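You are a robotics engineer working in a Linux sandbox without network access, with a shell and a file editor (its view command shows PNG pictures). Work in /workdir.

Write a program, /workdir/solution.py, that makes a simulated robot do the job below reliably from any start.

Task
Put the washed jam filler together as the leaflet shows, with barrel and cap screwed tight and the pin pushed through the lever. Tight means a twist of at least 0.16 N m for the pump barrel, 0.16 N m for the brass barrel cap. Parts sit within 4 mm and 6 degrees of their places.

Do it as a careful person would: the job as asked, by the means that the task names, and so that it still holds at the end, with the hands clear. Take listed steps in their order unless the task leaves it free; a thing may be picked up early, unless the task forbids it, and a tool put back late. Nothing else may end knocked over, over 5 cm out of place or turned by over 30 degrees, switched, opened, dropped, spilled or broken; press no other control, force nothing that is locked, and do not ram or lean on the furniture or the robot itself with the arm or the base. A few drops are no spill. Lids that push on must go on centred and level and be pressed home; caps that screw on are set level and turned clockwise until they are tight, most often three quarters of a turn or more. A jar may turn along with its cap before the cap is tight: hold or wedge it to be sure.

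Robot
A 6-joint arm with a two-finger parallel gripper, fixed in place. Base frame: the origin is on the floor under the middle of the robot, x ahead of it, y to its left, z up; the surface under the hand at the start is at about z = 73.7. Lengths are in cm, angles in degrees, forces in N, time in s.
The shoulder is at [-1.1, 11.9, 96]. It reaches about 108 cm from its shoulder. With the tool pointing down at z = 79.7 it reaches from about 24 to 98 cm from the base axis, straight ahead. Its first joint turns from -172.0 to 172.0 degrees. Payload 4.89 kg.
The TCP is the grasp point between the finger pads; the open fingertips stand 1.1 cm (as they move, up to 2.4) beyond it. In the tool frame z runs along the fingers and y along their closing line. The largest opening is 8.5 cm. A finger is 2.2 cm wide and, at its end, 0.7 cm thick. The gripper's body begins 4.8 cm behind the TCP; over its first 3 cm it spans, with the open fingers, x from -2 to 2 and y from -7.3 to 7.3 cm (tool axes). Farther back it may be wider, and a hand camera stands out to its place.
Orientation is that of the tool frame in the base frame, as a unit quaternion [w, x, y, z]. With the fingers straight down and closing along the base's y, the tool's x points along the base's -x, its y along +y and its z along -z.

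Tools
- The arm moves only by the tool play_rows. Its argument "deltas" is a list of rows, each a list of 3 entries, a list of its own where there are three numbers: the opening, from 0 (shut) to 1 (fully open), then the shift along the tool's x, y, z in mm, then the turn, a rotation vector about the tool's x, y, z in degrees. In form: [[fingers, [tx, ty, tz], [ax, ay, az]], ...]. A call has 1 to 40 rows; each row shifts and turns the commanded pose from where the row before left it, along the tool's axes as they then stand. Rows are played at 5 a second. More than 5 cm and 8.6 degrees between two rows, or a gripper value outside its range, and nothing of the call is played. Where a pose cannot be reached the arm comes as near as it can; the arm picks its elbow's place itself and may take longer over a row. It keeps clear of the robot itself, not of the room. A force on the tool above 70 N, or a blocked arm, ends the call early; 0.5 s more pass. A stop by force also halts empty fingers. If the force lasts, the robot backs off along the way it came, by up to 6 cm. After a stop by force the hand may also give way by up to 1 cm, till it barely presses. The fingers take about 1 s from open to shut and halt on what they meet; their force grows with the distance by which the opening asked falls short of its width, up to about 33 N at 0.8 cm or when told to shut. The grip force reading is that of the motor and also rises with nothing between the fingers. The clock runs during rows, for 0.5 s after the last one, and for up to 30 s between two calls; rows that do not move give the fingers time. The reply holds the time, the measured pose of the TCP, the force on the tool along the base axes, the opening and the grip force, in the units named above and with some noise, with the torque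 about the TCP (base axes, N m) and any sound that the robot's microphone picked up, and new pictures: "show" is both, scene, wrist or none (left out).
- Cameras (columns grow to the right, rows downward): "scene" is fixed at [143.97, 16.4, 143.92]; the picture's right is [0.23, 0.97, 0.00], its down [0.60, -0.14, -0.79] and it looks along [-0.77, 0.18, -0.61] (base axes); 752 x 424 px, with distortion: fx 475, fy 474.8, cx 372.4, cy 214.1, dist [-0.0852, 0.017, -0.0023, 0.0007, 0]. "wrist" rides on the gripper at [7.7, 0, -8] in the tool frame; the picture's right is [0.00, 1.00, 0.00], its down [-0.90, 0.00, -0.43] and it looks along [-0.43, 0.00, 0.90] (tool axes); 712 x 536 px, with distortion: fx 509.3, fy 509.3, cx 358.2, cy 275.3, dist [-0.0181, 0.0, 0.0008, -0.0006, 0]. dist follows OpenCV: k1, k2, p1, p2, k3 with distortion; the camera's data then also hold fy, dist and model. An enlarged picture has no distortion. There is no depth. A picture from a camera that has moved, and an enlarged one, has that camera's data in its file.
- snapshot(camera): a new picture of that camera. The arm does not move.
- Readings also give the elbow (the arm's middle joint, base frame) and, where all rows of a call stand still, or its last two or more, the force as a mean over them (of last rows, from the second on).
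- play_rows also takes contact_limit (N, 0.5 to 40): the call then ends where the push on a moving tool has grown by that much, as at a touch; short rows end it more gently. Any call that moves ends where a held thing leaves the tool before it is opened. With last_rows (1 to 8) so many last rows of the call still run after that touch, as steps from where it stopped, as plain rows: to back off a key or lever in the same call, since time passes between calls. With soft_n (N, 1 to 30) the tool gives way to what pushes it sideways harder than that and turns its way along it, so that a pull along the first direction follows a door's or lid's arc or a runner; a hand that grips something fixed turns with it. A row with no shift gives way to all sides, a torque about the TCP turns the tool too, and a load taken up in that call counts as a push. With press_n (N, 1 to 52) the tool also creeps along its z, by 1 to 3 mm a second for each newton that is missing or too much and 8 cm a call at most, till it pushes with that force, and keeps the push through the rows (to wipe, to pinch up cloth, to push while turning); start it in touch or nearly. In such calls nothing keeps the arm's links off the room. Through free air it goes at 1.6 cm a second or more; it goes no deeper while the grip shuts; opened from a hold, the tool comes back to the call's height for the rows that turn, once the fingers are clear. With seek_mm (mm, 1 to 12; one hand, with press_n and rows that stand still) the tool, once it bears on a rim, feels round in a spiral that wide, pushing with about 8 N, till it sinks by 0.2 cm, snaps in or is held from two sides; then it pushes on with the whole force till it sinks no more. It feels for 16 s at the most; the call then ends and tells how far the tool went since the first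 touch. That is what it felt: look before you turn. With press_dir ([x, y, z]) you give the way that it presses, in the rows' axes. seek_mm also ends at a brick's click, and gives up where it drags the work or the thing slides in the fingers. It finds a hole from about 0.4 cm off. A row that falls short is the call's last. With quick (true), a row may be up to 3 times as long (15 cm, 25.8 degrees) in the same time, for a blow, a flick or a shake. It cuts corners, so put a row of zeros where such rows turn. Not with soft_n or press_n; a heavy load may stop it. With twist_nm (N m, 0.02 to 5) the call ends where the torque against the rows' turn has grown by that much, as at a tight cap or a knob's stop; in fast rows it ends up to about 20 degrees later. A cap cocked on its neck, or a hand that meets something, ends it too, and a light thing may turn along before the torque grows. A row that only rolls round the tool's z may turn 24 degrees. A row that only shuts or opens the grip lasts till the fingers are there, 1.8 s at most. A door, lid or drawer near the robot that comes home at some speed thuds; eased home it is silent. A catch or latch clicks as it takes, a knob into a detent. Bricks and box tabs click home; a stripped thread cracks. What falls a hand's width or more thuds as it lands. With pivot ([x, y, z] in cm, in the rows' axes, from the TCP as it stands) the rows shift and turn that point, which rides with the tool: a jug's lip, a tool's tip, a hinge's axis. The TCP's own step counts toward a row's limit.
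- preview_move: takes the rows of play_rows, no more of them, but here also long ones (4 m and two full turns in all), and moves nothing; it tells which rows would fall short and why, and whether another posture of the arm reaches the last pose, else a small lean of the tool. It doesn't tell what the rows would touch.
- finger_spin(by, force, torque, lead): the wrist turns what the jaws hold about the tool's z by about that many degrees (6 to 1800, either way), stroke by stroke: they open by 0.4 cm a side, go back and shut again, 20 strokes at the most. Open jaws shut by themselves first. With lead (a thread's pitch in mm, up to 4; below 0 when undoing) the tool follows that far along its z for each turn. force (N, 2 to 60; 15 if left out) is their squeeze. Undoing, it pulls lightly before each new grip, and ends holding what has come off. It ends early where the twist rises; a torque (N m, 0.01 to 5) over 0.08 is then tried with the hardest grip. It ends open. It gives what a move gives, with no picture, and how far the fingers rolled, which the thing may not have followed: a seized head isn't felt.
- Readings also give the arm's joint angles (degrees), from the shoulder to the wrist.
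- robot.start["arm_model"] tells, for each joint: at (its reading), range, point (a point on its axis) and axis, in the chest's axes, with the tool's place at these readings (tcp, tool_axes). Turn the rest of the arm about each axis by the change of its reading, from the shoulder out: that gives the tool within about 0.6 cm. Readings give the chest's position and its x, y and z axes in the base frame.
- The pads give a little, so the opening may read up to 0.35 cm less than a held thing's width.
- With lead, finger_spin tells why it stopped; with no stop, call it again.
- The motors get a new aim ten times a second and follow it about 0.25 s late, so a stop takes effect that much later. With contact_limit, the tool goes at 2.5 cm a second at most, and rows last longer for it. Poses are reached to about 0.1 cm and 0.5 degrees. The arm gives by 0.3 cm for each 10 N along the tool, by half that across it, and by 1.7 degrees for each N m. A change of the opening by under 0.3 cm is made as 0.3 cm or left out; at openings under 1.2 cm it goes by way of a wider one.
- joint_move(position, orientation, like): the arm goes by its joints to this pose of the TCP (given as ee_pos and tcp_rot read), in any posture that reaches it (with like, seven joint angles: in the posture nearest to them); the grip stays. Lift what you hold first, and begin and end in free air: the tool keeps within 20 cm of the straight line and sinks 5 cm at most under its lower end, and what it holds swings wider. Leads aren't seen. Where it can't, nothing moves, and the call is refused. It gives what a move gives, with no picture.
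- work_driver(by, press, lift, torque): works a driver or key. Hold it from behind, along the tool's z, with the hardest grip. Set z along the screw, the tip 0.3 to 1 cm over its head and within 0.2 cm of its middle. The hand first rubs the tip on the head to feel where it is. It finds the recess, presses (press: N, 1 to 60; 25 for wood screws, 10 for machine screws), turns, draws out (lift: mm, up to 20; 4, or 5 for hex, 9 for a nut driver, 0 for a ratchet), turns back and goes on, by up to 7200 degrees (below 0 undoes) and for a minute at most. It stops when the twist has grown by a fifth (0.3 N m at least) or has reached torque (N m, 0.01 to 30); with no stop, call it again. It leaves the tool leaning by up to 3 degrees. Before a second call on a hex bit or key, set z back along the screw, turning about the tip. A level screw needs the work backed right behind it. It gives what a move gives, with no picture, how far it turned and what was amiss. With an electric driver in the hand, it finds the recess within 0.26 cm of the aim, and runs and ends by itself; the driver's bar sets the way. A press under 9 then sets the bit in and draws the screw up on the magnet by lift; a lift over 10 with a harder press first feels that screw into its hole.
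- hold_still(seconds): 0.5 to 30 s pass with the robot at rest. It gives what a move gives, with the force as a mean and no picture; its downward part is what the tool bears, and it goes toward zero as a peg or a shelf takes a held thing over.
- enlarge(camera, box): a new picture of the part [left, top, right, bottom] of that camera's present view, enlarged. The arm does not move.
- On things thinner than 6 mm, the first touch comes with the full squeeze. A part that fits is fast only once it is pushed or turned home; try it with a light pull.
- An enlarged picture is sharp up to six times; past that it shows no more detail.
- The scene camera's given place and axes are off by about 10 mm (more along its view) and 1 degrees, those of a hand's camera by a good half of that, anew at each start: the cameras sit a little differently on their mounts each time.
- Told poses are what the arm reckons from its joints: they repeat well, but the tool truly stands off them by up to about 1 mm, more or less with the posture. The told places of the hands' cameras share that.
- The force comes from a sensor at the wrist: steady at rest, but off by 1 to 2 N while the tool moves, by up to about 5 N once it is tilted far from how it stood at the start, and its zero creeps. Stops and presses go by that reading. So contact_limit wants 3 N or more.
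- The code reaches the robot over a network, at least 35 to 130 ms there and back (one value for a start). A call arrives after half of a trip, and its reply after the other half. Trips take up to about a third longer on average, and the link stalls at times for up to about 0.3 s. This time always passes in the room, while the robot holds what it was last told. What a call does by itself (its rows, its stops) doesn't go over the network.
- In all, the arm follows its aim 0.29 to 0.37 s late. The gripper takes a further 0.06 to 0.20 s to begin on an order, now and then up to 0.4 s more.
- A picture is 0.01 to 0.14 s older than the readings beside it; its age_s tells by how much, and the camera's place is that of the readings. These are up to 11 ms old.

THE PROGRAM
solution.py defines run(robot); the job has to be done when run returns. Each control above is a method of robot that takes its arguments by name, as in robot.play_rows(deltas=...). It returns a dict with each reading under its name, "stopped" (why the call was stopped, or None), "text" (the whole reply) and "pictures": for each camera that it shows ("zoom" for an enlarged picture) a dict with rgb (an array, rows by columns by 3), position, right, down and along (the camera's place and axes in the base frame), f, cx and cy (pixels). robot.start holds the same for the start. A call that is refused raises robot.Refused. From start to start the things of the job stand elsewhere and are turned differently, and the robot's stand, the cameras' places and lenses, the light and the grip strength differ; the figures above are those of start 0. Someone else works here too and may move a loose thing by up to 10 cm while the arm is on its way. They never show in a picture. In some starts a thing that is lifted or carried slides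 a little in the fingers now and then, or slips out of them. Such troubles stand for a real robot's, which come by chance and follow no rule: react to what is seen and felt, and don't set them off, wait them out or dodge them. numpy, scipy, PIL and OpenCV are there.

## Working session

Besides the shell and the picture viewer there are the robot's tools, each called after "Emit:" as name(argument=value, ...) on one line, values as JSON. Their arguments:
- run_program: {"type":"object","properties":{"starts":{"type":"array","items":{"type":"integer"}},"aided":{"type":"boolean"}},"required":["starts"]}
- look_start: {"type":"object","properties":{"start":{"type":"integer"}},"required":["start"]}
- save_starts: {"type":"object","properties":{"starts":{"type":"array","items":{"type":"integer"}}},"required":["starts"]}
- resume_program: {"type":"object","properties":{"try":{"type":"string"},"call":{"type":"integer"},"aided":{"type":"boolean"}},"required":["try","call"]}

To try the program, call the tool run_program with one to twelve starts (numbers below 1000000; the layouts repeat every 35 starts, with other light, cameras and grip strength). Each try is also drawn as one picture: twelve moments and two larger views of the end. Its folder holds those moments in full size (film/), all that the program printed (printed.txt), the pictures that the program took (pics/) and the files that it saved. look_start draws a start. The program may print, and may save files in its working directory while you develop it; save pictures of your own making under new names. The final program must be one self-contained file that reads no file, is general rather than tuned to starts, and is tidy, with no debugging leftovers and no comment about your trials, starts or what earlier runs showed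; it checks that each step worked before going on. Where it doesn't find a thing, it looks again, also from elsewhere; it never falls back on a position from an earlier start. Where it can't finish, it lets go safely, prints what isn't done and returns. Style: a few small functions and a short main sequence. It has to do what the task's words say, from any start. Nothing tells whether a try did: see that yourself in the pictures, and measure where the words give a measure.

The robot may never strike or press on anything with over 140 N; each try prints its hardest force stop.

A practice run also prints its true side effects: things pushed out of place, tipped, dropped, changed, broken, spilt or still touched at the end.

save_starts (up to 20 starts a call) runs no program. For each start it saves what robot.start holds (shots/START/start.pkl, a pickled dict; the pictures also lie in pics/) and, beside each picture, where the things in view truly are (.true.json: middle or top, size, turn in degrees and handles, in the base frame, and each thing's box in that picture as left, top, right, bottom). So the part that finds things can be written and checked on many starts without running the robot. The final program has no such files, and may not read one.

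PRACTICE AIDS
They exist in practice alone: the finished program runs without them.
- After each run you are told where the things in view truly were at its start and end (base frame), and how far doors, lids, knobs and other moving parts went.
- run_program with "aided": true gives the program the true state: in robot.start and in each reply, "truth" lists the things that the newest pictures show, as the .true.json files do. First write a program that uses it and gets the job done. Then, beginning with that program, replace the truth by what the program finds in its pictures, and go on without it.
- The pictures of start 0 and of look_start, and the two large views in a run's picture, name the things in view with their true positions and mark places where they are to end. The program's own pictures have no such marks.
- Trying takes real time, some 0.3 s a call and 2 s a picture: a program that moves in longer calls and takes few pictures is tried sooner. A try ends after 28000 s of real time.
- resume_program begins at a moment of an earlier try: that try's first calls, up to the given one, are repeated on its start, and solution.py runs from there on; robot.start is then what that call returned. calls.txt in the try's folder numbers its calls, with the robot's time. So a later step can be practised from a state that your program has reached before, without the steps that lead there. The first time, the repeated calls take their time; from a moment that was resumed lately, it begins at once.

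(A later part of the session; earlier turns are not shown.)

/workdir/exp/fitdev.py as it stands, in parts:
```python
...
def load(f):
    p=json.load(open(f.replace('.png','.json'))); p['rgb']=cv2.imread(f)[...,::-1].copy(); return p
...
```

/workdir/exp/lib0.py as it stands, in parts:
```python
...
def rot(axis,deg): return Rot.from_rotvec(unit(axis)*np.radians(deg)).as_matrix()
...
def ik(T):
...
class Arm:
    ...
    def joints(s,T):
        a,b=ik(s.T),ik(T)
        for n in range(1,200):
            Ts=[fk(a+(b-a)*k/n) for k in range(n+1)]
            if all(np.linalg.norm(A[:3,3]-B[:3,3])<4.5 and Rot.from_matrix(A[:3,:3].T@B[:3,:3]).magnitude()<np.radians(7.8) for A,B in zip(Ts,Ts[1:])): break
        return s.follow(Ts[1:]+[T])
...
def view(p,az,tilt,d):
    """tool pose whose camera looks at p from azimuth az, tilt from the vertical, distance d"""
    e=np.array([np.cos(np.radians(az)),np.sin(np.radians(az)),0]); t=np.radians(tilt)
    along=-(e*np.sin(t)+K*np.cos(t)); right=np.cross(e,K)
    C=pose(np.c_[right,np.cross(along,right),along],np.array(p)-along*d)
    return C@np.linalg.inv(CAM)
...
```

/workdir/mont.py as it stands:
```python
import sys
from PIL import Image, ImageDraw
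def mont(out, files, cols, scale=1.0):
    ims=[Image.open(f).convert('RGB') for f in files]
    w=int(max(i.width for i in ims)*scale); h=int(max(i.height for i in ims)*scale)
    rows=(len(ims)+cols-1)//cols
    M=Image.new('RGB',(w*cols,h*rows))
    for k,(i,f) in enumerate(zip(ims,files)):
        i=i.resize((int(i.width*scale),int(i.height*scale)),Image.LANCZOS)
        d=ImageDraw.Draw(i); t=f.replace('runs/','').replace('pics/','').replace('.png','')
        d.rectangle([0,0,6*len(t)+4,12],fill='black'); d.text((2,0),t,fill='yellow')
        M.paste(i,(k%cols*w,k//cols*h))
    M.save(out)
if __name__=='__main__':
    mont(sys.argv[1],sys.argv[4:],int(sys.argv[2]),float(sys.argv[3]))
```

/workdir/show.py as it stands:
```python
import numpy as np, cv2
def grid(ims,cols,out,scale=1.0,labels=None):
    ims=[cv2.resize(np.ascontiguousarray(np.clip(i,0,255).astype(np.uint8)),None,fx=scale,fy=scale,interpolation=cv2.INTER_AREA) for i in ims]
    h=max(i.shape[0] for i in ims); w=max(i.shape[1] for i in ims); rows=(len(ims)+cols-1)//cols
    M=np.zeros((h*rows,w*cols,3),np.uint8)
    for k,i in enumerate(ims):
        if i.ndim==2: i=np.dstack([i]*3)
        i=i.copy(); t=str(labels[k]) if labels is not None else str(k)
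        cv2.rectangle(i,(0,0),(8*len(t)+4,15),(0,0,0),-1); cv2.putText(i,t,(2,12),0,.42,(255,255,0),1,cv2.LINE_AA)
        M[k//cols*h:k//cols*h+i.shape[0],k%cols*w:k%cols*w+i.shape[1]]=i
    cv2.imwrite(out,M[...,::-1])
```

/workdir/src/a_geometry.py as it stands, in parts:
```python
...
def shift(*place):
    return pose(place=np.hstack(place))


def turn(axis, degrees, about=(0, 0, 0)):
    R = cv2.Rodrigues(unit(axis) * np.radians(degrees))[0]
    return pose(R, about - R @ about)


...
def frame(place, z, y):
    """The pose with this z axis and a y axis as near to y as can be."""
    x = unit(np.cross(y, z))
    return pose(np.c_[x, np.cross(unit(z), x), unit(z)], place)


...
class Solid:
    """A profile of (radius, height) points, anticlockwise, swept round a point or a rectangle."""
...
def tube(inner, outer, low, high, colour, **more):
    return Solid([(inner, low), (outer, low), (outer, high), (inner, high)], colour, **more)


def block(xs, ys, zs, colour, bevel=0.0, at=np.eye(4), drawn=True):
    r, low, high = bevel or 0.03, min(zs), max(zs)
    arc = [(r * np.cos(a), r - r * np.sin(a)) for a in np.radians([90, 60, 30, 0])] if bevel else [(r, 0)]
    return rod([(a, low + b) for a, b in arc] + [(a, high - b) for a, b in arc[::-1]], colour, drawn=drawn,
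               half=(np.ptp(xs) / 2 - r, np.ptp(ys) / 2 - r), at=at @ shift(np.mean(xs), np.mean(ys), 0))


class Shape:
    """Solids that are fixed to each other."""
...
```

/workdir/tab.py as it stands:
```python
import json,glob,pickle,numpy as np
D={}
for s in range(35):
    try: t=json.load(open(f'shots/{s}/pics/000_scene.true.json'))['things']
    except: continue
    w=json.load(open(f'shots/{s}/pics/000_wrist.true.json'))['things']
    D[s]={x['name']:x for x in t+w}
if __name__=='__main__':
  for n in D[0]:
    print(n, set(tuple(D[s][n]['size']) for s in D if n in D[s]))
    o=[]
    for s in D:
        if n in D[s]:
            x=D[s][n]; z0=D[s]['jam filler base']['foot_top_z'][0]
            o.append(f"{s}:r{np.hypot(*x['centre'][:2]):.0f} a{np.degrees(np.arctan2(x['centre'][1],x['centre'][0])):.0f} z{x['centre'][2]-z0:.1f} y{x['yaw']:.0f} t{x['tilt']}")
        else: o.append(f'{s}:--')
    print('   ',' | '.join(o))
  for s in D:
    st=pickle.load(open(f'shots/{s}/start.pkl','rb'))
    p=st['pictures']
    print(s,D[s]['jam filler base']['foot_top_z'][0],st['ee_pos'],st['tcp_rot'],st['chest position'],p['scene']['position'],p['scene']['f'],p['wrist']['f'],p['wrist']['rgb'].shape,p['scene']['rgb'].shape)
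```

View /workdir/v/a.png

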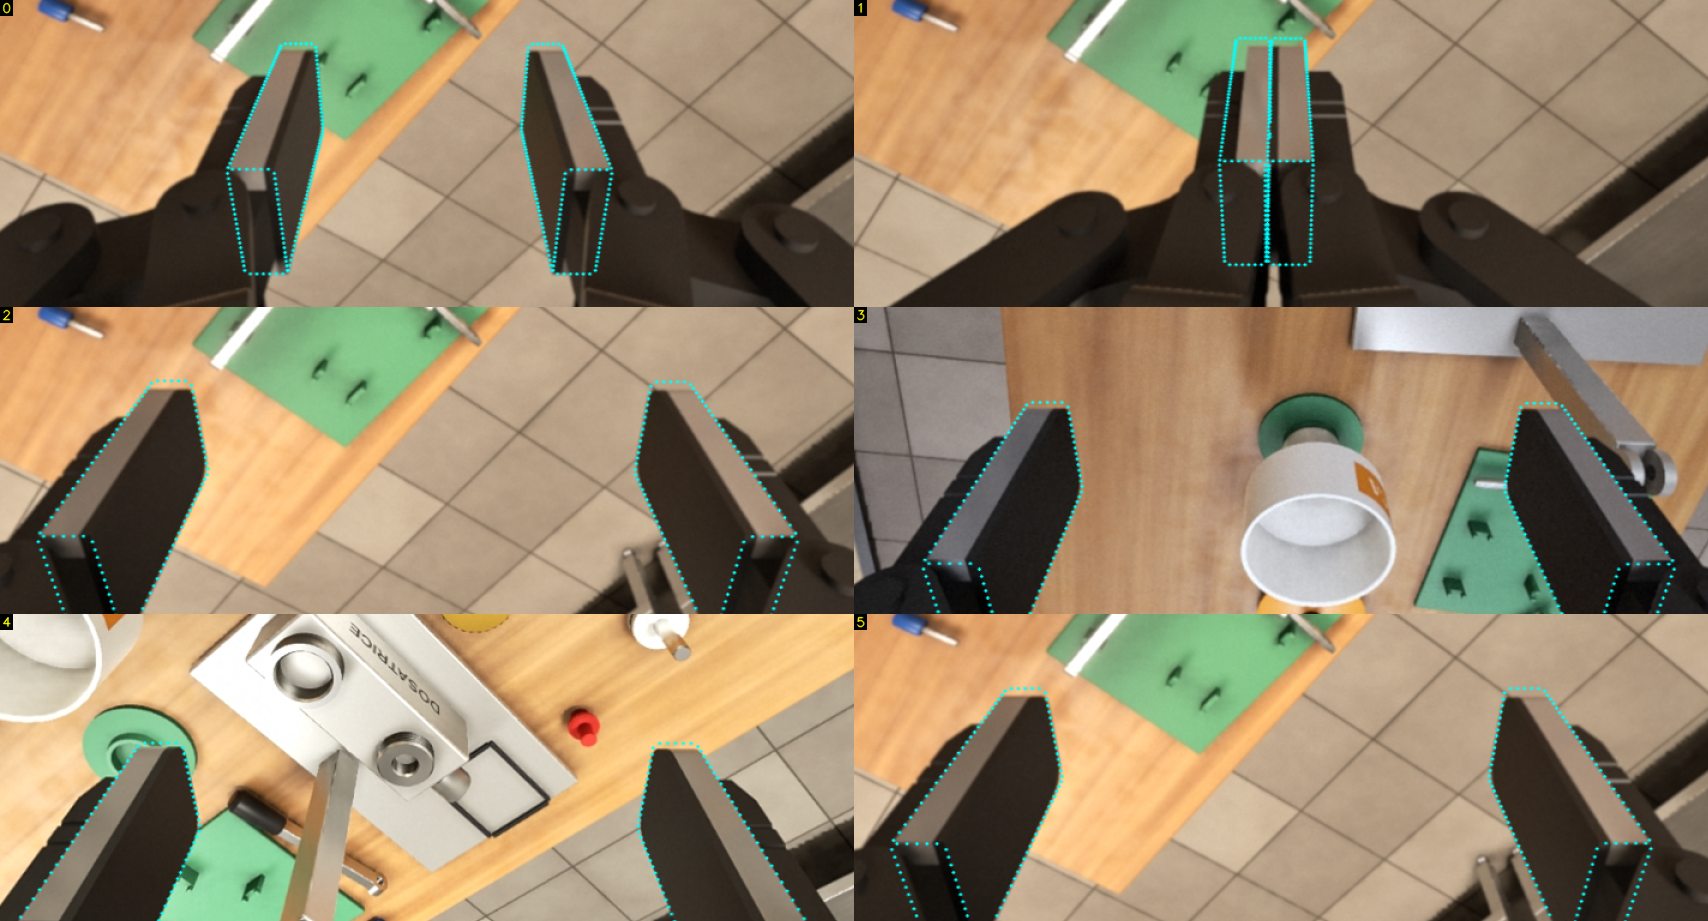

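View /workdir/v/b.png

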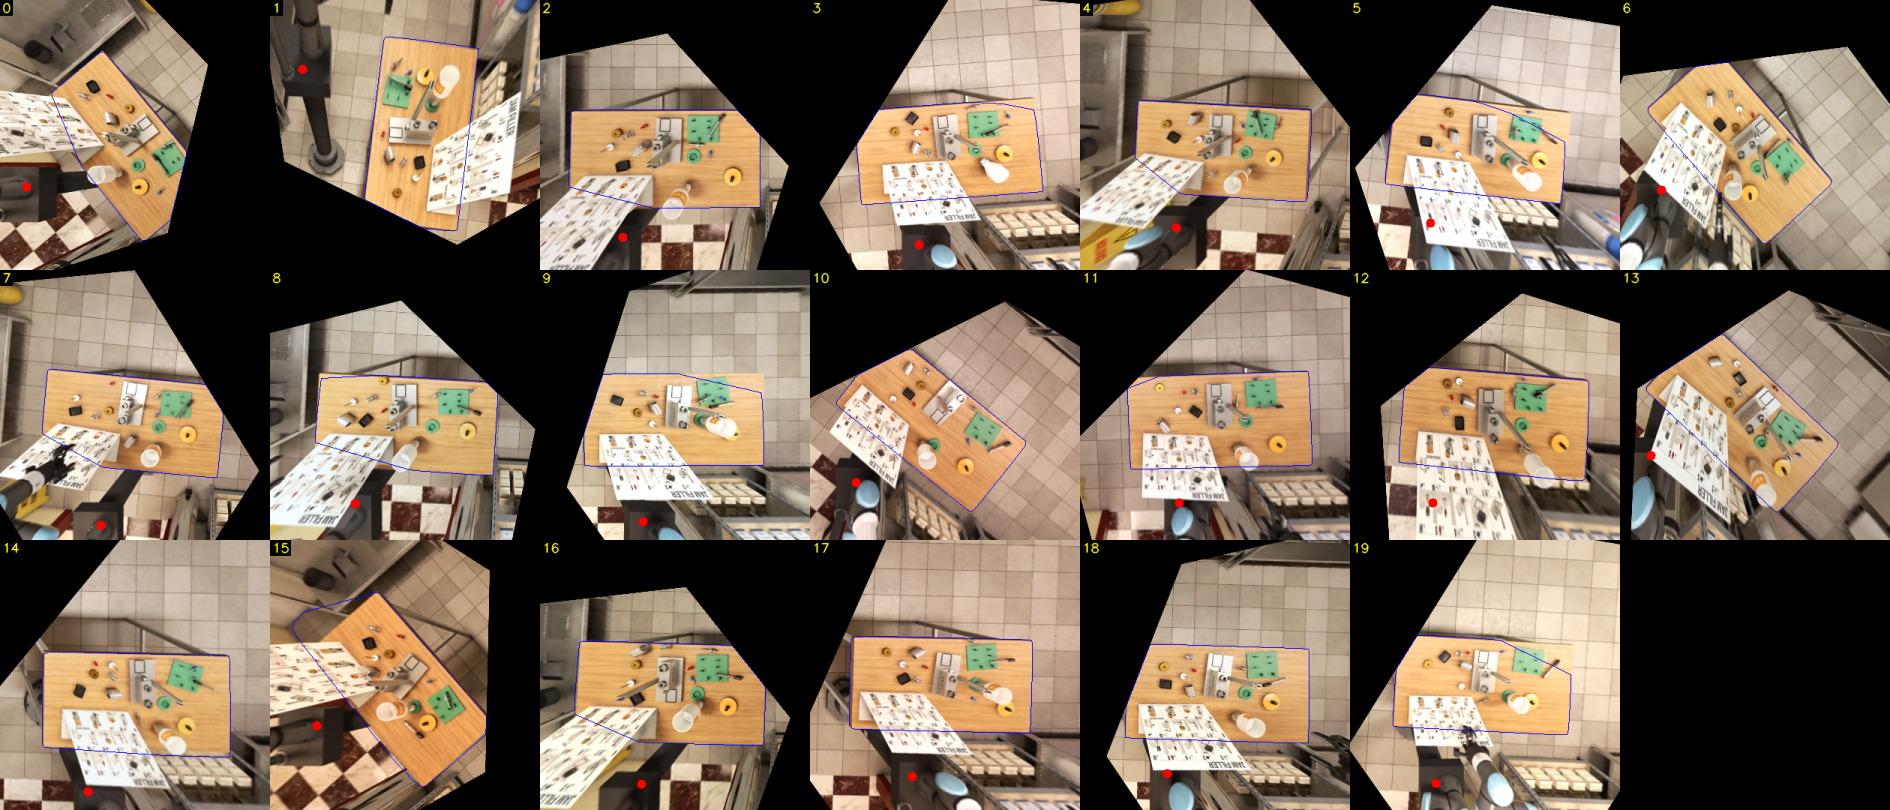

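```bash
cd /workdir
cat > src/b_models.py <<'E'


# ---------------------------------------------------------------- the things of the job

def wire_ring(radius, height, wire):
    around = np.radians(np.arange(0, 360, 30))
    return Solid(np.c_[radius + wire * np.cos(around), height + wire * np.sin(around)], "steel")


# Places on the base, whose origin is on the table under the barrel's axis.
PORT = shift(0, -5.7, 4.52) @ turn(X, 90)
FORK = shift(-7.5, 0, 17.1) @ turn(X, 90)
SOCKET = shift(0, 9.51, 0)
TRAY = shift(0, -10.11, 1.1)

BASE = Shape(
    block((-10.02, 5.98), (-14.18, 13.53), (0.1, 1.09), "steel", 0.15),
    block((-2.98, 2.98), (-3.47, 12.49), (1.09, 5.89), "steel", 0.15),
    Solid([(0.85, 5.89), (1.96, 5.89), (1.96, 6.93), (1.8, 7.09), (0.95, 7.09), (0.85, 6.99)], "steel"),
    Solid([(1.75, 5.89), (2.4, 5.89), (2.4, 7.34), (1.9, 7.34), (1.75, 7.19)], "steel", at=SOCKET),
    Solid([(0.63, -2.23), (1.26, -2.23), (1.26, 0), (0.78, 0), (0.63, -0.15)], "steel", at=PORT),
    tube(0.04, 0.37, 1.09, 1.42, "black", half=(2.9, 3.7), at=TRAY),
    block((-8.69, -6.31), (-1.14, 1.14), (1.09, 16.15), "steel", 0.15),
    block((-8.69, -8.45), (-0.55, 0.55), (16.15, 17.39), "steel"),
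    tube(0.42, 1.19, 0.55, 1.15, "steel", at=FORK),
    tube(0.42, 1.19, -1.15, -0.55, "steel", at=FORK))
RACK = Shape(
    block((-10, 10), (-8.5, 8.5), (0, 0.5), "green", 0.12),
    *[block((x - a, x + a), (y - b, y + b), (0.5, top), "green") for x, y, a, b, top in [
        (-5.6, 6.0, 0.25, 0.8, 2.5), (2.0, 6.0, 0.25, 0.8, 2.5), (-4.05, -1.35, 0.78, 0.25, 2.7),
        (-4.05, -5.35, 1.3, 0.25, 2.1), (5.55, 1.1, 1.05, 0.25, 2.3), (5.55, -5.95, 0.88, 0.25, 2.6)]])
STAND = Shape(rod([(4.5, 0), (4.5, 0.4), (2.5, 0.6), (2.2, 1.4), (1.8, 1.4), (1.8, 0.5)], "green"))
LEAFLET = Shape(
    block((-21, 21), (0, 29.7), (-0.4, 0), "white", at=shift(0, -9.65, 0.3) @ turn(X, 62)),
    block((-21, 21), (-9, 9.65), (0, 0.4), "white", drawn=False))

PAN = Shape(rod([(0.5, 0), (0.5, 1.8), (0.3, 1.8), (0.3, 0.24)], "black", half=(2.28, 3.09)))
NOZZLE = Shape(rod([(0.48, 0), (0.59, 0.11), (0.59, 2.2), (1.14, 2.2), (1.14, 4.02), (0.43, 4.25),
                    (0.43, 8.6), (0.26, 9.6)], "steel"))
VALVE = Shape(rod([(0.72, 0), (0.8, 0.08), (0.8, 1.2), (1.21, 1.2), (1.21, 1.5), (1.05, 1.7), (0.6, 1.7),
                   (0.6, 3.1), (0.5, 3.2)], "red"))
SPRING = Shape(wire_ring(1.59, 3.42, 0.11), tube(1.52, 1.66, 0, 3.25, "steel"))
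BARREL = Shape(Solid([(2.1, 0), (2.45, 0), (2.45, 5.96), (2.28, 5.96), (2.28, 7), (2.1, 7)], "steel"))
PISTON = Shape(rod([(1.85, 0), (1.95, 0.1), (1.95, 0.68)], "white"), rod([(1.95, 0.68), (1.95, 0.98)], "black"),
               rod([(1.95, 0.98), (1.95, 1.55)], "white"), rod([(0.6, 1.55), (0.6, 5.6), (0.5, 5.7)], "steel"))
CAP = Shape(Solid([(2.35, 0), (2.78, 0), (2.78, 1.6), (2.66, 1.71), (0.65, 1.71), (0.65, 1.1), (2.35, 1.1)], "yellow"))
LEVER = Shape(tube(0.42, 0.9, -0.5, 0.5, "steel", at=turn(X, 90)),
              block((-0.59, 0.59), (-0.48, 0.48), (0.75, 10.55), "steel"),
              rod([(0.87, 10.55), (1.03, 15.0), (0.72, 15.5)], "black"))
PIN = Shape(rod([(0.16, 0), (0.28, 0.18), (0.28, 3.02)], "steel"),
            rod([(0.7, 3.02), (0.8, 3.12), (0.8, 5.22), (0.65, 5.38)], "blue"))
HOPPER = Shape(Solid([(1.3, 0), (1.69, 0), (1.69, 1.36), (2.4, 1.36), (2.4, 3.4), (5.2, 6.8), (5.2, 12), (4.9, 12),
                      (4.9, 6.9), (1.3, 3.4)], "white"))
LID = Shape(rod([(4.8, 0), (4.8, 0.62), (5.4, 0.62), (5.4, 0.93)], "yellow"),
            rod([(1.05, 0.93), (1.05, 3.1), (0.85, 3.3)], "black"))


def fingertip(gap):
    """How far the fingertips stand beyond the TCP at this opening."""
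    return np.sqrt(32.5 - (gap / 2 - 0.55) ** 2) - 3.36


@functools.lru_cache(128)
def fingers(gap):
    y, tip, solids = gap / 2, fingertip(gap), []
    knee, hinge = np.array([0, y + 1.9, tip - 4.5]), np.array([0, 6.1, -6.3 - 0.36 * gap])
    for side in (np.eye(4), turn(Z, 180)):
        solids += [block((-1.1, 1.1), (y, y + 0.73), (tip - 3.7, tip), "black", at=side),
                   block((-0.8, 0.8), (y + 0.7, y + 1.42), (tip - 3.7, tip - 0.55), "black", at=side, drawn=False),
                   block((-1.95, 1.95), (y + 0.1, y + 1.5), (tip - 5.6, tip - 3.65), "black", at=side, drawn=False),
                   block((-1.4, 1.4), (-0.75, 0.75), (-0.7, np.linalg.norm(hinge - knee) + 0.7), "black",
                         at=side @ frame(knee, hinge - knee, Y), drawn=False)]
    return Shape(*solids)


PALM = Shape(block((-2, 2), (-4.2, 4.2), (-9, -4.8), "black"),
             block((-3, 3), (-3.8, 3.8), (-10, -6.8), "black"),
             rod([(4, -20), (4, -8.5)], "black"),
             block((-5.8, -3), (-1.8, 1.8), (-12, -7.2), "black"),
             block((3, 10.6), (-1.9, 1.9), (-11.8, -7.2), "black"))
E
cat > exp/e3.py <<'E'
def run(robot):
    a=Arm(robot); p=robot.start['pictures']['scene']; out=[]
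    rgb=cv2.undistort(p['rgb'],np.array([[p['f'],0,p['cx']],[0,p['f'],p['cy']],[0,0,1]]),p['dist'])
    x,y=np.meshgrid(np.arange(-150,150,.5),np.arange(-150,150,.5)); Q=(np.c_[x.ravel(),y.ravel(),0*x.ravel()+73.7]-p['position'])@np.c_[p['right'],p['down'],p['along']]
    m=(Q[:,:2]/np.maximum(Q[:,2:],1)*p['f']+[p['cx'],p['cy']]).reshape(*x.shape,2).astype(np.float32); im=cv2.remap(rgb,m,None,cv2.INTER_LINEAR)
    L=np.log(im+8.); A,B=L[...,0]-L[...,1],L[...,1]-L[...,2]
    w=(A>.1)&(A<.6)&(B>.3)&(B<.95)&(im[...,0]>100); w&=B>.75*np.percentile(B[w],80); w=cv2.morphologyEx(w.astype(np.uint8),cv2.MORPH_OPEN,np.ones((5,5)))
    n,lab,st,_=cv2.connectedComponentsWithStats(w); k=1+np.argmax(st[1:,4]); c,sz,ang=cv2.minAreaRect(np.c_[x[lab==k],y[lab==k]].astype(np.float32))
    if sz[0]<sz[1]: ang+=90
    R=rot(K,ang); c=np.array([*c,73.7]); print(c,sz,ang)
    Ts=[]
    for j,yy in enumerate((-14,14)):
        for xx in (-42,-21,0,21,42)[::1-2*j]:
            P=c+R@[xx,yy,0]; az=np.degrees(np.arctan2(P[1],P[0]))+180
            for tilt in (8,16,24,32,40,48):
                T=view(P,az,tilt,42/np.cos(np.radians(tilt))); q=ik(T)
                if q is not None and q[2]>20 and q[1]<55: Ts.append(T); break
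    for T in Ts:
        a.joints(T); robot.hold_still(seconds=.5); out.append(robot.enlarge(camera='wrist',box=[0,0,712,536])['pictures']['zoom'])
    out.append(robot.snapshot(camera='scene')['pictures']['scene'])
    pickle.dump((c,ang,out),open('survey.pkl','wb'))
E
cat exp/lib0.py exp/e3.py > solution.py
```

```text
(no output)
```

Emit:
run_program(starts=[0,1,3,7,9,12,14,15], aided=true)

```text
start 0: the program ran to its end; ended at 33 s after 31 calls; force stops 0; side effects: none; picture: runs/007_start0/film.png
truly, at the start (base frame, cm): jam filler base middle [72.3, 34.6, 82.9], turned 127.0 degrees; black drip pan middle [43.0, 67.5, 74.6], turned -149.0 degrees; filling nozzle middle [94.5, 27.6, 75.4], turned 121.0 degrees; red valve middle [55.0, 60.6, 75.3], turned -129.0 degrees; pump spring middle [38.0, 60.8, 75.5], turned -99.0 degrees; white piston middle [51.9, 34.8, 76.5], turned 46.0 degrees; pump lever middle [90.4, 14.5, 76.3], turned 125.0 degrees; pivot pin middle [89.3, -3.2, 74.5], turned -43.0 degrees; jam hopper middle [61.2, 8.8, 79.7], turned -87.0 degrees; orange hopper lid middle [75.3, -0.4, 75.4], turned 137.0 degrees; pump barrel middle [57.0, 44.9, 76.2], turned 106.0 degrees; brass barrel cap middle [67.9, 52.5, 74.6], turned -33.0 degrees; jam filler leaflet middle [29.3, 37.7, 87.0], turned 130.0 degrees
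truly, at the end (base frame, cm): jam filler base middle [72.3, 34.6, 82.9], turned 127.0 degrees; black drip pan middle [43.0, 67.5, 74.6], turned -149.0 degrees; filling nozzle middle [94.5, 27.6, 75.4], turned 121.0 degrees; red valve middle [55.0, 60.6, 75.3], turned -129.0 degrees; pump spring middle [38.0, 60.8, 75.5], turned -99.0 degrees; white piston middle [51.9, 34.8, 76.5], turned 46.0 degrees; pump lever middle [90.4, 14.5, 76.3], turned 125.0 degrees; pivot pin middle [89.3, -3.2, 74.5], turned -43.0 degrees; jam hopper middle [61.2, 8.8, 79.7], turned -87.0 degrees; orange hopper lid middle [75.3, -0.4, 75.4], turned 137.0 degrees; pump barrel middle [57.0, 44.9, 76.2], turned 106.0 degrees; brass barrel cap middle [67.9, 52.5, 74.6], turned -33.0 degrees
[74.91119385  7.31987    73.7       ] (50.8775520324707, 71.87397003173828) 128.81138610839844

start 1: the program ran to its end; ended at 31 s after 31 calls; force stops 0; side effects: none; picture: runs/007_start1/film.png
truly, at the start (base frame, cm): jam filler base middle [68.5, -43.6, 83.8], turned -91.0 degrees; black drip pan middle [74.6, -63.7, 75.6], turned -167.0 degrees; filling nozzle middle [58.4, -0.6, 75.8], turned 135.0 degrees; red valve middle [50.7, -46.4, 76.3], turned -97.0 degrees; pump spring middle [63.9, -64.2, 76.5], turned 135.0 degrees; white piston middle [72.1, -74.0, 77.5], turned 49.0 degrees; pump lever middle [60.3, -14.9, 76.9], turned -16.0 degrees; pivot pin middle [65.8, -5.8, 75.5], turned 104.0 degrees; jam hopper middle [82.4, -25.5, 81.2], turned -87.0 degrees; orange hopper lid middle [77.1, -8.0, 76.3], turned -88.0 degrees; pump barrel middle [54.8, -61.2, 77.1], turned -72.0 degrees; brass barrel cap middle [60.8, -83.4, 75.5], turned 171.0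 degrees; green drying rack middle [59.5, -17.3, 76.0], turned -97.0 degrees
truly, at the end (base frame, cm): jam filler base middle [68.5, -43.6, 83.8], turned -91.0 degrees; black drip pan middle [74.6, -63.7, 75.6], turned -167.0 degrees; filling nozzle middle [58.4, -0.6, 75.8], turned 135.0 degrees; red valve middle [50.7, -46.4, 76.3], turned -97.0 degrees; pump spring middle [63.9, -64.2, 76.5], turned 135.0 degrees; white piston middle [72.1, -74.0, 77.5], turned 49.0 degrees; pump lever middle [60.3, -14.9, 76.9], turned -16.0 degrees; pivot pin middle [65.8, -5.8, 75.5], turned 104.0 degrees; jam hopper middle [82.4, -25.5, 81.2], turned -87.0 degrees; orange hopper lid middle [77.1, -8.0, 76.3], turned -88.0 degrees; pump barrel middle [54.8, -61.2, 77.1], turned -72.0 degrees; brass barrel cap middle [60.8, -83.4, 75.5], turned 171.0 degrees; green hopper stand middle [82.4, -25.5, 75.4], turned -87.0 degrees
[ 90.26500702 -16.20563889  73.7       ] (66.87565612792969, 45.95806884765625) 82.61395263671875

start 3: the program ran to its end; ended at 32 s after 31 calls; force stops 0; side effects: none; picture: runs/007_start3/film.png
truly, at the start (base frame, cm): jam filler base middle [17.1, 73.0, 83.3], turned -173.0 degrees; black drip pan middle [-6.0, 84.7, 75.0], turned 142.0 degrees; filling nozzle middle [33.8, 92.2, 75.3], turned -70.0 degrees; red valve middle [3.7, 77.7, 75.7], turned 137.0 degrees; pump spring middle [4.0, 62.5, 75.9], turned 154.0 degrees; white piston middle [-2.8, 75.2, 77.0], turned 86.0 degrees; pump lever middle [49.5, 77.6, 75.4], turned -157.0 degrees; pivot pin middle [56.8, 87.6, 74.9], turned 16.0 degrees; jam hopper middle [43.0, 54.4, 78.4], turned 49.0 degrees; orange hopper lid middle [54.6, 61.8, 75.8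], turned 109.0 degrees; pump barrel middle [-4.2, 65.7, 76.6], turned -111.0 degrees; brass barrel cap middle [-17.0, 75.6, 75.0], turned -29.0 degrees
truly, at the end (base frame, cm): jam filler base middle [17.1, 73.0, 83.3], turned -173.0 degrees; black drip pan middle [-6.0, 84.7, 75.0], turned 142.0 degrees; filling nozzle middle [33.8, 92.2, 75.3], turned -70.0 degrees; red valve middle [3.7, 77.7, 75.7], turned 137.0 degrees; pump spring middle [4.0, 62.5, 75.9], turned 154.0 degrees; white piston middle [-2.8, 75.2, 77.0], turned 86.0 degrees; pump lever middle [49.5, 77.6, 75.4], turned -157.0 degrees; pivot pin middle [56.8, 87.6, 74.9], turned 16.0 degrees; jam hopper middle [43.0, 54.4, 78.4], turned 49.0 degrees; orange hopper lid middle [54.6, 61.8, 75.8], turned 109.0 degrees; pump barrel middle [-4.2, 65.7, 76.6], turned -111.0 degrees; brass barrel cap middle [-17.0, 75.6, 75.0], turned -29.0 degrees; jam filler leaflet middle [-3.6, 45.5, 87.4], turned -176.0 degrees; green hopper stand middle [36.0, 64.0, 74.8], turned -169.0 degrees
[49.76737595 53.36322021 73.7       ] (60.32545471191406, 39.666053771972656) 4.513988018035889

start 7: the program ran to its end; ended at 35 s after 31 calls; force stops 0; side effects: none; picture: runs/007_start7/film.png
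truly, at the start (base frame, cm): jam filler base middle [22.6, 80.4, 82.9], turned 170.0 degrees; black drip pan middle [-15.0, 75.1, 74.7], turned -81.0 degrees; filling nozzle middle [40.5, 86.1, 74.9], turned 128.0 degrees; red valve middle [9.1, 93.5, 75.4], turned -141.0 degrees; pump spring middle [-1.0, 71.8, 75.6], turned 146.0 degrees; white piston middle [-13.9, 83.9, 76.6], turned -148.0 degrees; pump lever middle [57.2, 76.4, 75.3], turned 50.0 degrees; pivot pin middle [39.5, 73.8, 74.6], turned -29.0 degrees; jam hopper middle [38.8, 51.0, 79.8], turned 149.0 degrees; orange hopper lid middle [59.6, 59.8, 75.4], turned 55.0 degrees; pump barrel middle [22.6, 56.3, 76.2], turned 53.0 degrees; brass barrel cap middle [7.0, 75.2, 74.6], turned -10.0 degrees; jam filler leaflet middle [-7.8, 53.7, 87.1], turned 170.0 degrees; green hopper stand middle [40.0, 64.5, 74.5], turned 175.0 degrees
truly, at the end (base frame, cm): jam filler base middle [22.6, 80.4, 82.9], turned 170.0 degrees; black drip pan middle [-15.0, 75.1, 74.7], turned -81.0 degrees; filling nozzle middle [40.5, 86.1, 74.9], turned 128.0 degrees; red valve middle [9.1, 93.5, 75.4], turned -141.0 degrees; pump spring middle [-1.0, 71.8, 75.6], turned 146.0 degrees; white piston middle [-13.9, 83.9, 76.6], turned -148.0 degrees; pump lever middle [57.2, 76.4, 75.3], turned 50.0 degrees; pivot pin middle [39.5, 73.8, 74.6], turned -29.0 degrees; jam hopper middle [38.8, 51.0, 79.8], turned 149.0 degrees; orange hopper lid middle [59.6, 59.8, 75.4], turned 55.0 degrees; pump barrel middle [22.6, 56.3, 76.2], turned 53.0 degrees; brass barrel cap middle [7.0, 75.2, 74.6], turned -10.0 degrees; green hopper stand middle [40.0, 64.5, 74.5], turned 175.0 degrees
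[20.98039246 67.54145813 73.7       ] (59.87434005737305, 118.71116638183594) 174.62660217285156

start 9: the program ran to its end; ended at 36 s after 31 calls; force stops 0; side effects: none; picture: runs/007_start9/film.png
truly, at the start (base frame, cm): jam filler base middle [21.5, 77.7, 83.3], turned 178.0 degrees; black drip pan middle [-18.9, 81.4, 75.0], turned 70.0 degrees; filling nozzle middle [38.4, 83.6, 75.8], turned 118.0 degrees; red valve middle [6.9, 84.2, 75.7], turned 88.0 degrees; pump spring middle [-2.0, 86.4, 75.9], turned -85.0 degrees; white piston middle [4.2, 66.2, 77.0], turned -115.0 degrees; pump lever middle [50.3, 79.5, 75.1], turned -167.0 degrees; pivot pin middle [48.0, 84.5, 75.5], turned 82.0 degrees; jam hopper middle [37.3, 69.1, 80.6], turned -179.0 degrees; orange hopper lid middle [56.7, 61.1, 75.8], turned -121.0 degrees; pump barrel middle [5.2, 77.0, 76.6], turned 120.0 degrees; brass barrel cap middle [-4.9, 73.3, 75.0], turned 119.0 degrees
truly, at the end (base frame, cm): jam filler base middle [21.5, 77.7, 83.3], turned 178.0 degrees; black drip pan middle [-18.9, 81.4, 75.0], turned 70.0 degrees; filling nozzle middle [38.4, 83.6, 75.8], turned 118.0 degrees; red valve middle [6.9, 84.2, 75.7], turned 88.0 degrees; pump spring middle [-2.0, 86.4, 75.9], turned -85.0 degrees; white piston middle [4.2, 66.2, 77.0], turned -115.0 degrees; pump lever middle [50.3, 79.5, 75.1], turned -167.0 degrees; pivot pin middle [48.0, 84.5, 75.5], turned 82.0 degrees; jam hopper middle [37.3, 69.1, 80.6], turned -179.0 degrees; orange hopper lid middle [56.7, 61.1, 75.8], turned -121.0 degrees; pump barrel middle [5.2, 77.0, 76.6], turned 120.0 degrees; brass barrel cap middle [-4.9, 73.3, 75.0], turned 119.0 degrees;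 jam filler leaflet middle [-8.8, 49.2, 87.4], turned -179.0 degrees
[20.16345978 62.71129608 73.7       ] (118.5775375366211, 49.915164947509766) 0.2923228442668915

start 12: the program ran to its end; ended at 32 s after 31 calls; force stops 0; side effects: none; picture: runs/007_start12/film.png
truly, at the start (base frame, cm): jam filler base middle [34.7, 65.2, 83.2], turned 177.0 degrees; black drip pan middle [14.5, 58.2, 74.9], turned -1.0 degrees; filling nozzle middle [49.7, 75.2, 75.2], turned -10.0 degrees; red valve middle [9.8, 74.5, 75.6], turned -138.0 degrees; pump spring middle [5.7, 65.9, 75.8], turned -108.0 degrees; white piston middle [14.8, 85.0, 76.9], turned -19.0 degrees; pump lever middle [69.7, 78.1, 75.3], turned -156.0 degrees; pivot pin middle [55.4, 85.2, 74.8], turned 71.0 degrees; jam hopper middle [53.9, 41.8, 80.0], turned 84.0 degrees; orange hopper lid middle [77.7, 44.8, 75.7], turned 179.0 degrees; pump barrel middle [18.8, 72.7, 76.5], turned 156.0 degrees; brass barrel cap middle [7.5, 83.0, 74.9], turned -178.0 degrees; green hopper stand middle [54.8, 55.9, 74.7], turned 174.0 degrees
truly, at the end (base frame, cm): jam filler base middle [34.7, 65.2, 83.2], turned 177.0 degrees; black drip pan middle [14.5, 58.2, 74.9], turned -1.0 degrees; filling nozzle middle [49.7, 75.2, 75.2], turned -10.0 degrees; red valve middle [9.8, 74.5, 75.6], turned -138.0 degrees; pump spring middle [5.7, 65.9, 75.8], turned -108.0 degrees; white piston middle [14.8, 85.0, 76.9], turned -19.0 degrees; pump lever middle [69.7, 78.1, 75.3], turned -156.0 degrees; pivot pin middle [55.4, 85.2, 74.8], turned 71.0 degrees; jam hopper middle [53.9, 41.8, 80.0], turned 84.0 degrees; orange hopper lid middle [77.7, 44.8, 75.7], turned 179.0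 degrees; pump barrel middle [18.8, 72.7, 76.5], turned 156.0 degrees; brass barrel cap middle [7.5, 83.0, 74.9], turned -178.0 degrees; green hopper stand middle [54.8, 55.9, 74.7], turned 174.0 degrees
[41.75345993 54.30016708 73.7       ] (64.69017028808594, 125.73863220214844) 174.65292358398438

start 14: the program ran to its end; ended at 35 s after 31 calls; force stops 0; side effects: none; picture: runs/007_start14/film.png
truly, at the start (base frame, cm): jam filler base middle [31.4, 77.5, 83.2], turned -178.0 degrees; black drip pan middle [-9.0, 70.5, 75.0], turned 159.0 degrees; filling nozzle middle [28.9, 52.5, 75.2], turned 16.0 degrees; red valve middle [1.2, 88.4, 75.7], turned 137.0 degrees; pump spring middle [11.8, 80.3, 75.9], turned -111.0 degrees; white piston middle [11.5, 87.7, 76.9], turned -116.0 degrees; pump lever middle [70.7, 75.1, 75.4], turned 155.0 degrees; pivot pin middle [62.9, 85.8, 75.4], turned 117.0 degrees; jam hopper middle [40.8, 47.7, 80.1], turned -174.0 degrees; orange hopper lid middle [59.2, 49.1, 75.7], turned -92.0 degrees; pump barrel middle [11.5, 70.1, 76.5], turned -175.0 degrees; brass barrel cap middle [0.3, 81.6, 74.9], turned -162.0 degrees; jam filler leaflet middle [0.9, 48.1, 87.3], turned 179.0 degrees
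truly, at the end (base frame, cm): jam filler base middle [31.4, 77.5, 83.2], turned -178.0 degrees; black drip pan middle [-9.0, 70.5, 75.0], turned 159.0 degrees; filling nozzle middle [28.9, 52.5, 75.2], turned 16.0 degrees; red valve middle [1.2, 88.4, 75.7], turned 137.0 degrees; pump spring middle [11.8, 80.3, 75.9], turned -111.0 degrees; white piston middle [11.5, 87.7, 76.9], turned -116.0 degrees; pump lever middle [70.7, 75.1, 75.4], turned 155.0 degrees; pivot pin middle [62.9, 85.8, 75.4], turned 117.0 degrees; jam hopper middle [40.8, 47.7, 80.1], turned -174.0 degrees; orange hopper lid middle [59.2, 49.1, 75.7], turned -92.0 degrees; pump barrel middle [11.5, 70.1, 76.5], turned -175.0 degrees; brass barrel cap middle [0.3, 81.6, 74.9], turned -162.0 degrees
[32.60307693 59.79579926 73.7       ] (63.85779571533203, 126.50616455078125) 178.16925811767578

start 15: the program ran to its end; ended at 36 s after 31 calls; force stops 0; side effects: none; picture: runs/007_start15/film.png
truly, at the start (base frame, cm): jam filler base middle [58.7, 33.6, 82.8], turned 141.0 degrees; black drip pan middle [34.0, 55.3, 74.5], turned -157.0 degrees; filling nozzle middle [88.1, 17.4, 75.3], turned 20.0 degrees; red valve middle [55.2, 60.0, 75.2], turned 131.0 degrees; pump spring middle [37.8, 65.0, 75.4], turned 85.0 degrees; white piston middle [38.9, 45.6, 76.5], turned -110.0 degrees; pump lever middle [64.8, -1.2, 74.6], turned -42.0 degrees; pivot pin middle [75.6, 30.9, 74.4], turned -69.0 degrees; jam hopper middle [64.2, 13.6, 80.1], turned 129.0 degrees; orange hopper lid middle [74.0, 3.0, 75.3], turned 133.0 degrees; pump barrel middle [36.8, 36.8, 76.1], turned -30.0 degrees; brass barrel cap middle [47.6, 48.3, 74.5], turned 78.0 degrees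; jam filler leaflet middle [20.1, 34.4, 86.9], turned 132.0 degrees; green hopper stand middle [64.2, 13.6, 74.3], turned 129.0 degrees
truly, at the end (base frame, cm): jam filler base middle [58.7, 33.6, 82.8], turned 141.0 degrees; black drip pan middle [34.0, 55.3, 74.5], turned -157.0 degrees; filling nozzle middle [88.1, 17.4, 75.3], turned 20.0 degrees; red valve middle [55.2, 60.0, 75.2], turned 131.0 degrees; pump spring middle [37.8, 65.0, 75.4], turned 85.0 degrees; white piston middle [38.9, 45.6, 76.5], turned -110.0 degrees; pump lever middle [64.8, -1.2, 74.6], turned -42.0 degrees; pivot pin middle [75.6, 30.9, 74.4], turned -69.0 degrees; jam hopper middle [64.2, 13.6, 80.1], turned 129.0 degrees; orange hopper lid middle [74.0, 3.0, 75.3], turned 133.0 degrees; pump barrel middle [36.8, 36.8, 76.1], turned -30.0 degrees; brass barrel cap middle [47.6, 48.3, 74.5], turned 78.0 degrees; green hopper stand middle [64.2, 13.6, 74.3], turned 129.0 degrees
[54.77774429 24.09750366 73.7       ] (64.42959594726562, 119.89213562011719) 131.09429931640625
```

```bash
cd /workdir; python3 -c "
import pickle; from show import *
A=[p['rgb'] for s in (3,15) for p in pickle.load(open(f'runs/007_start{s}/survey.pkl','rb'))[2][:-1]]
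grid(A,5,'v/a.png',.53); print(A[0].shape)"
```

```text
(539, 712, 3)
```

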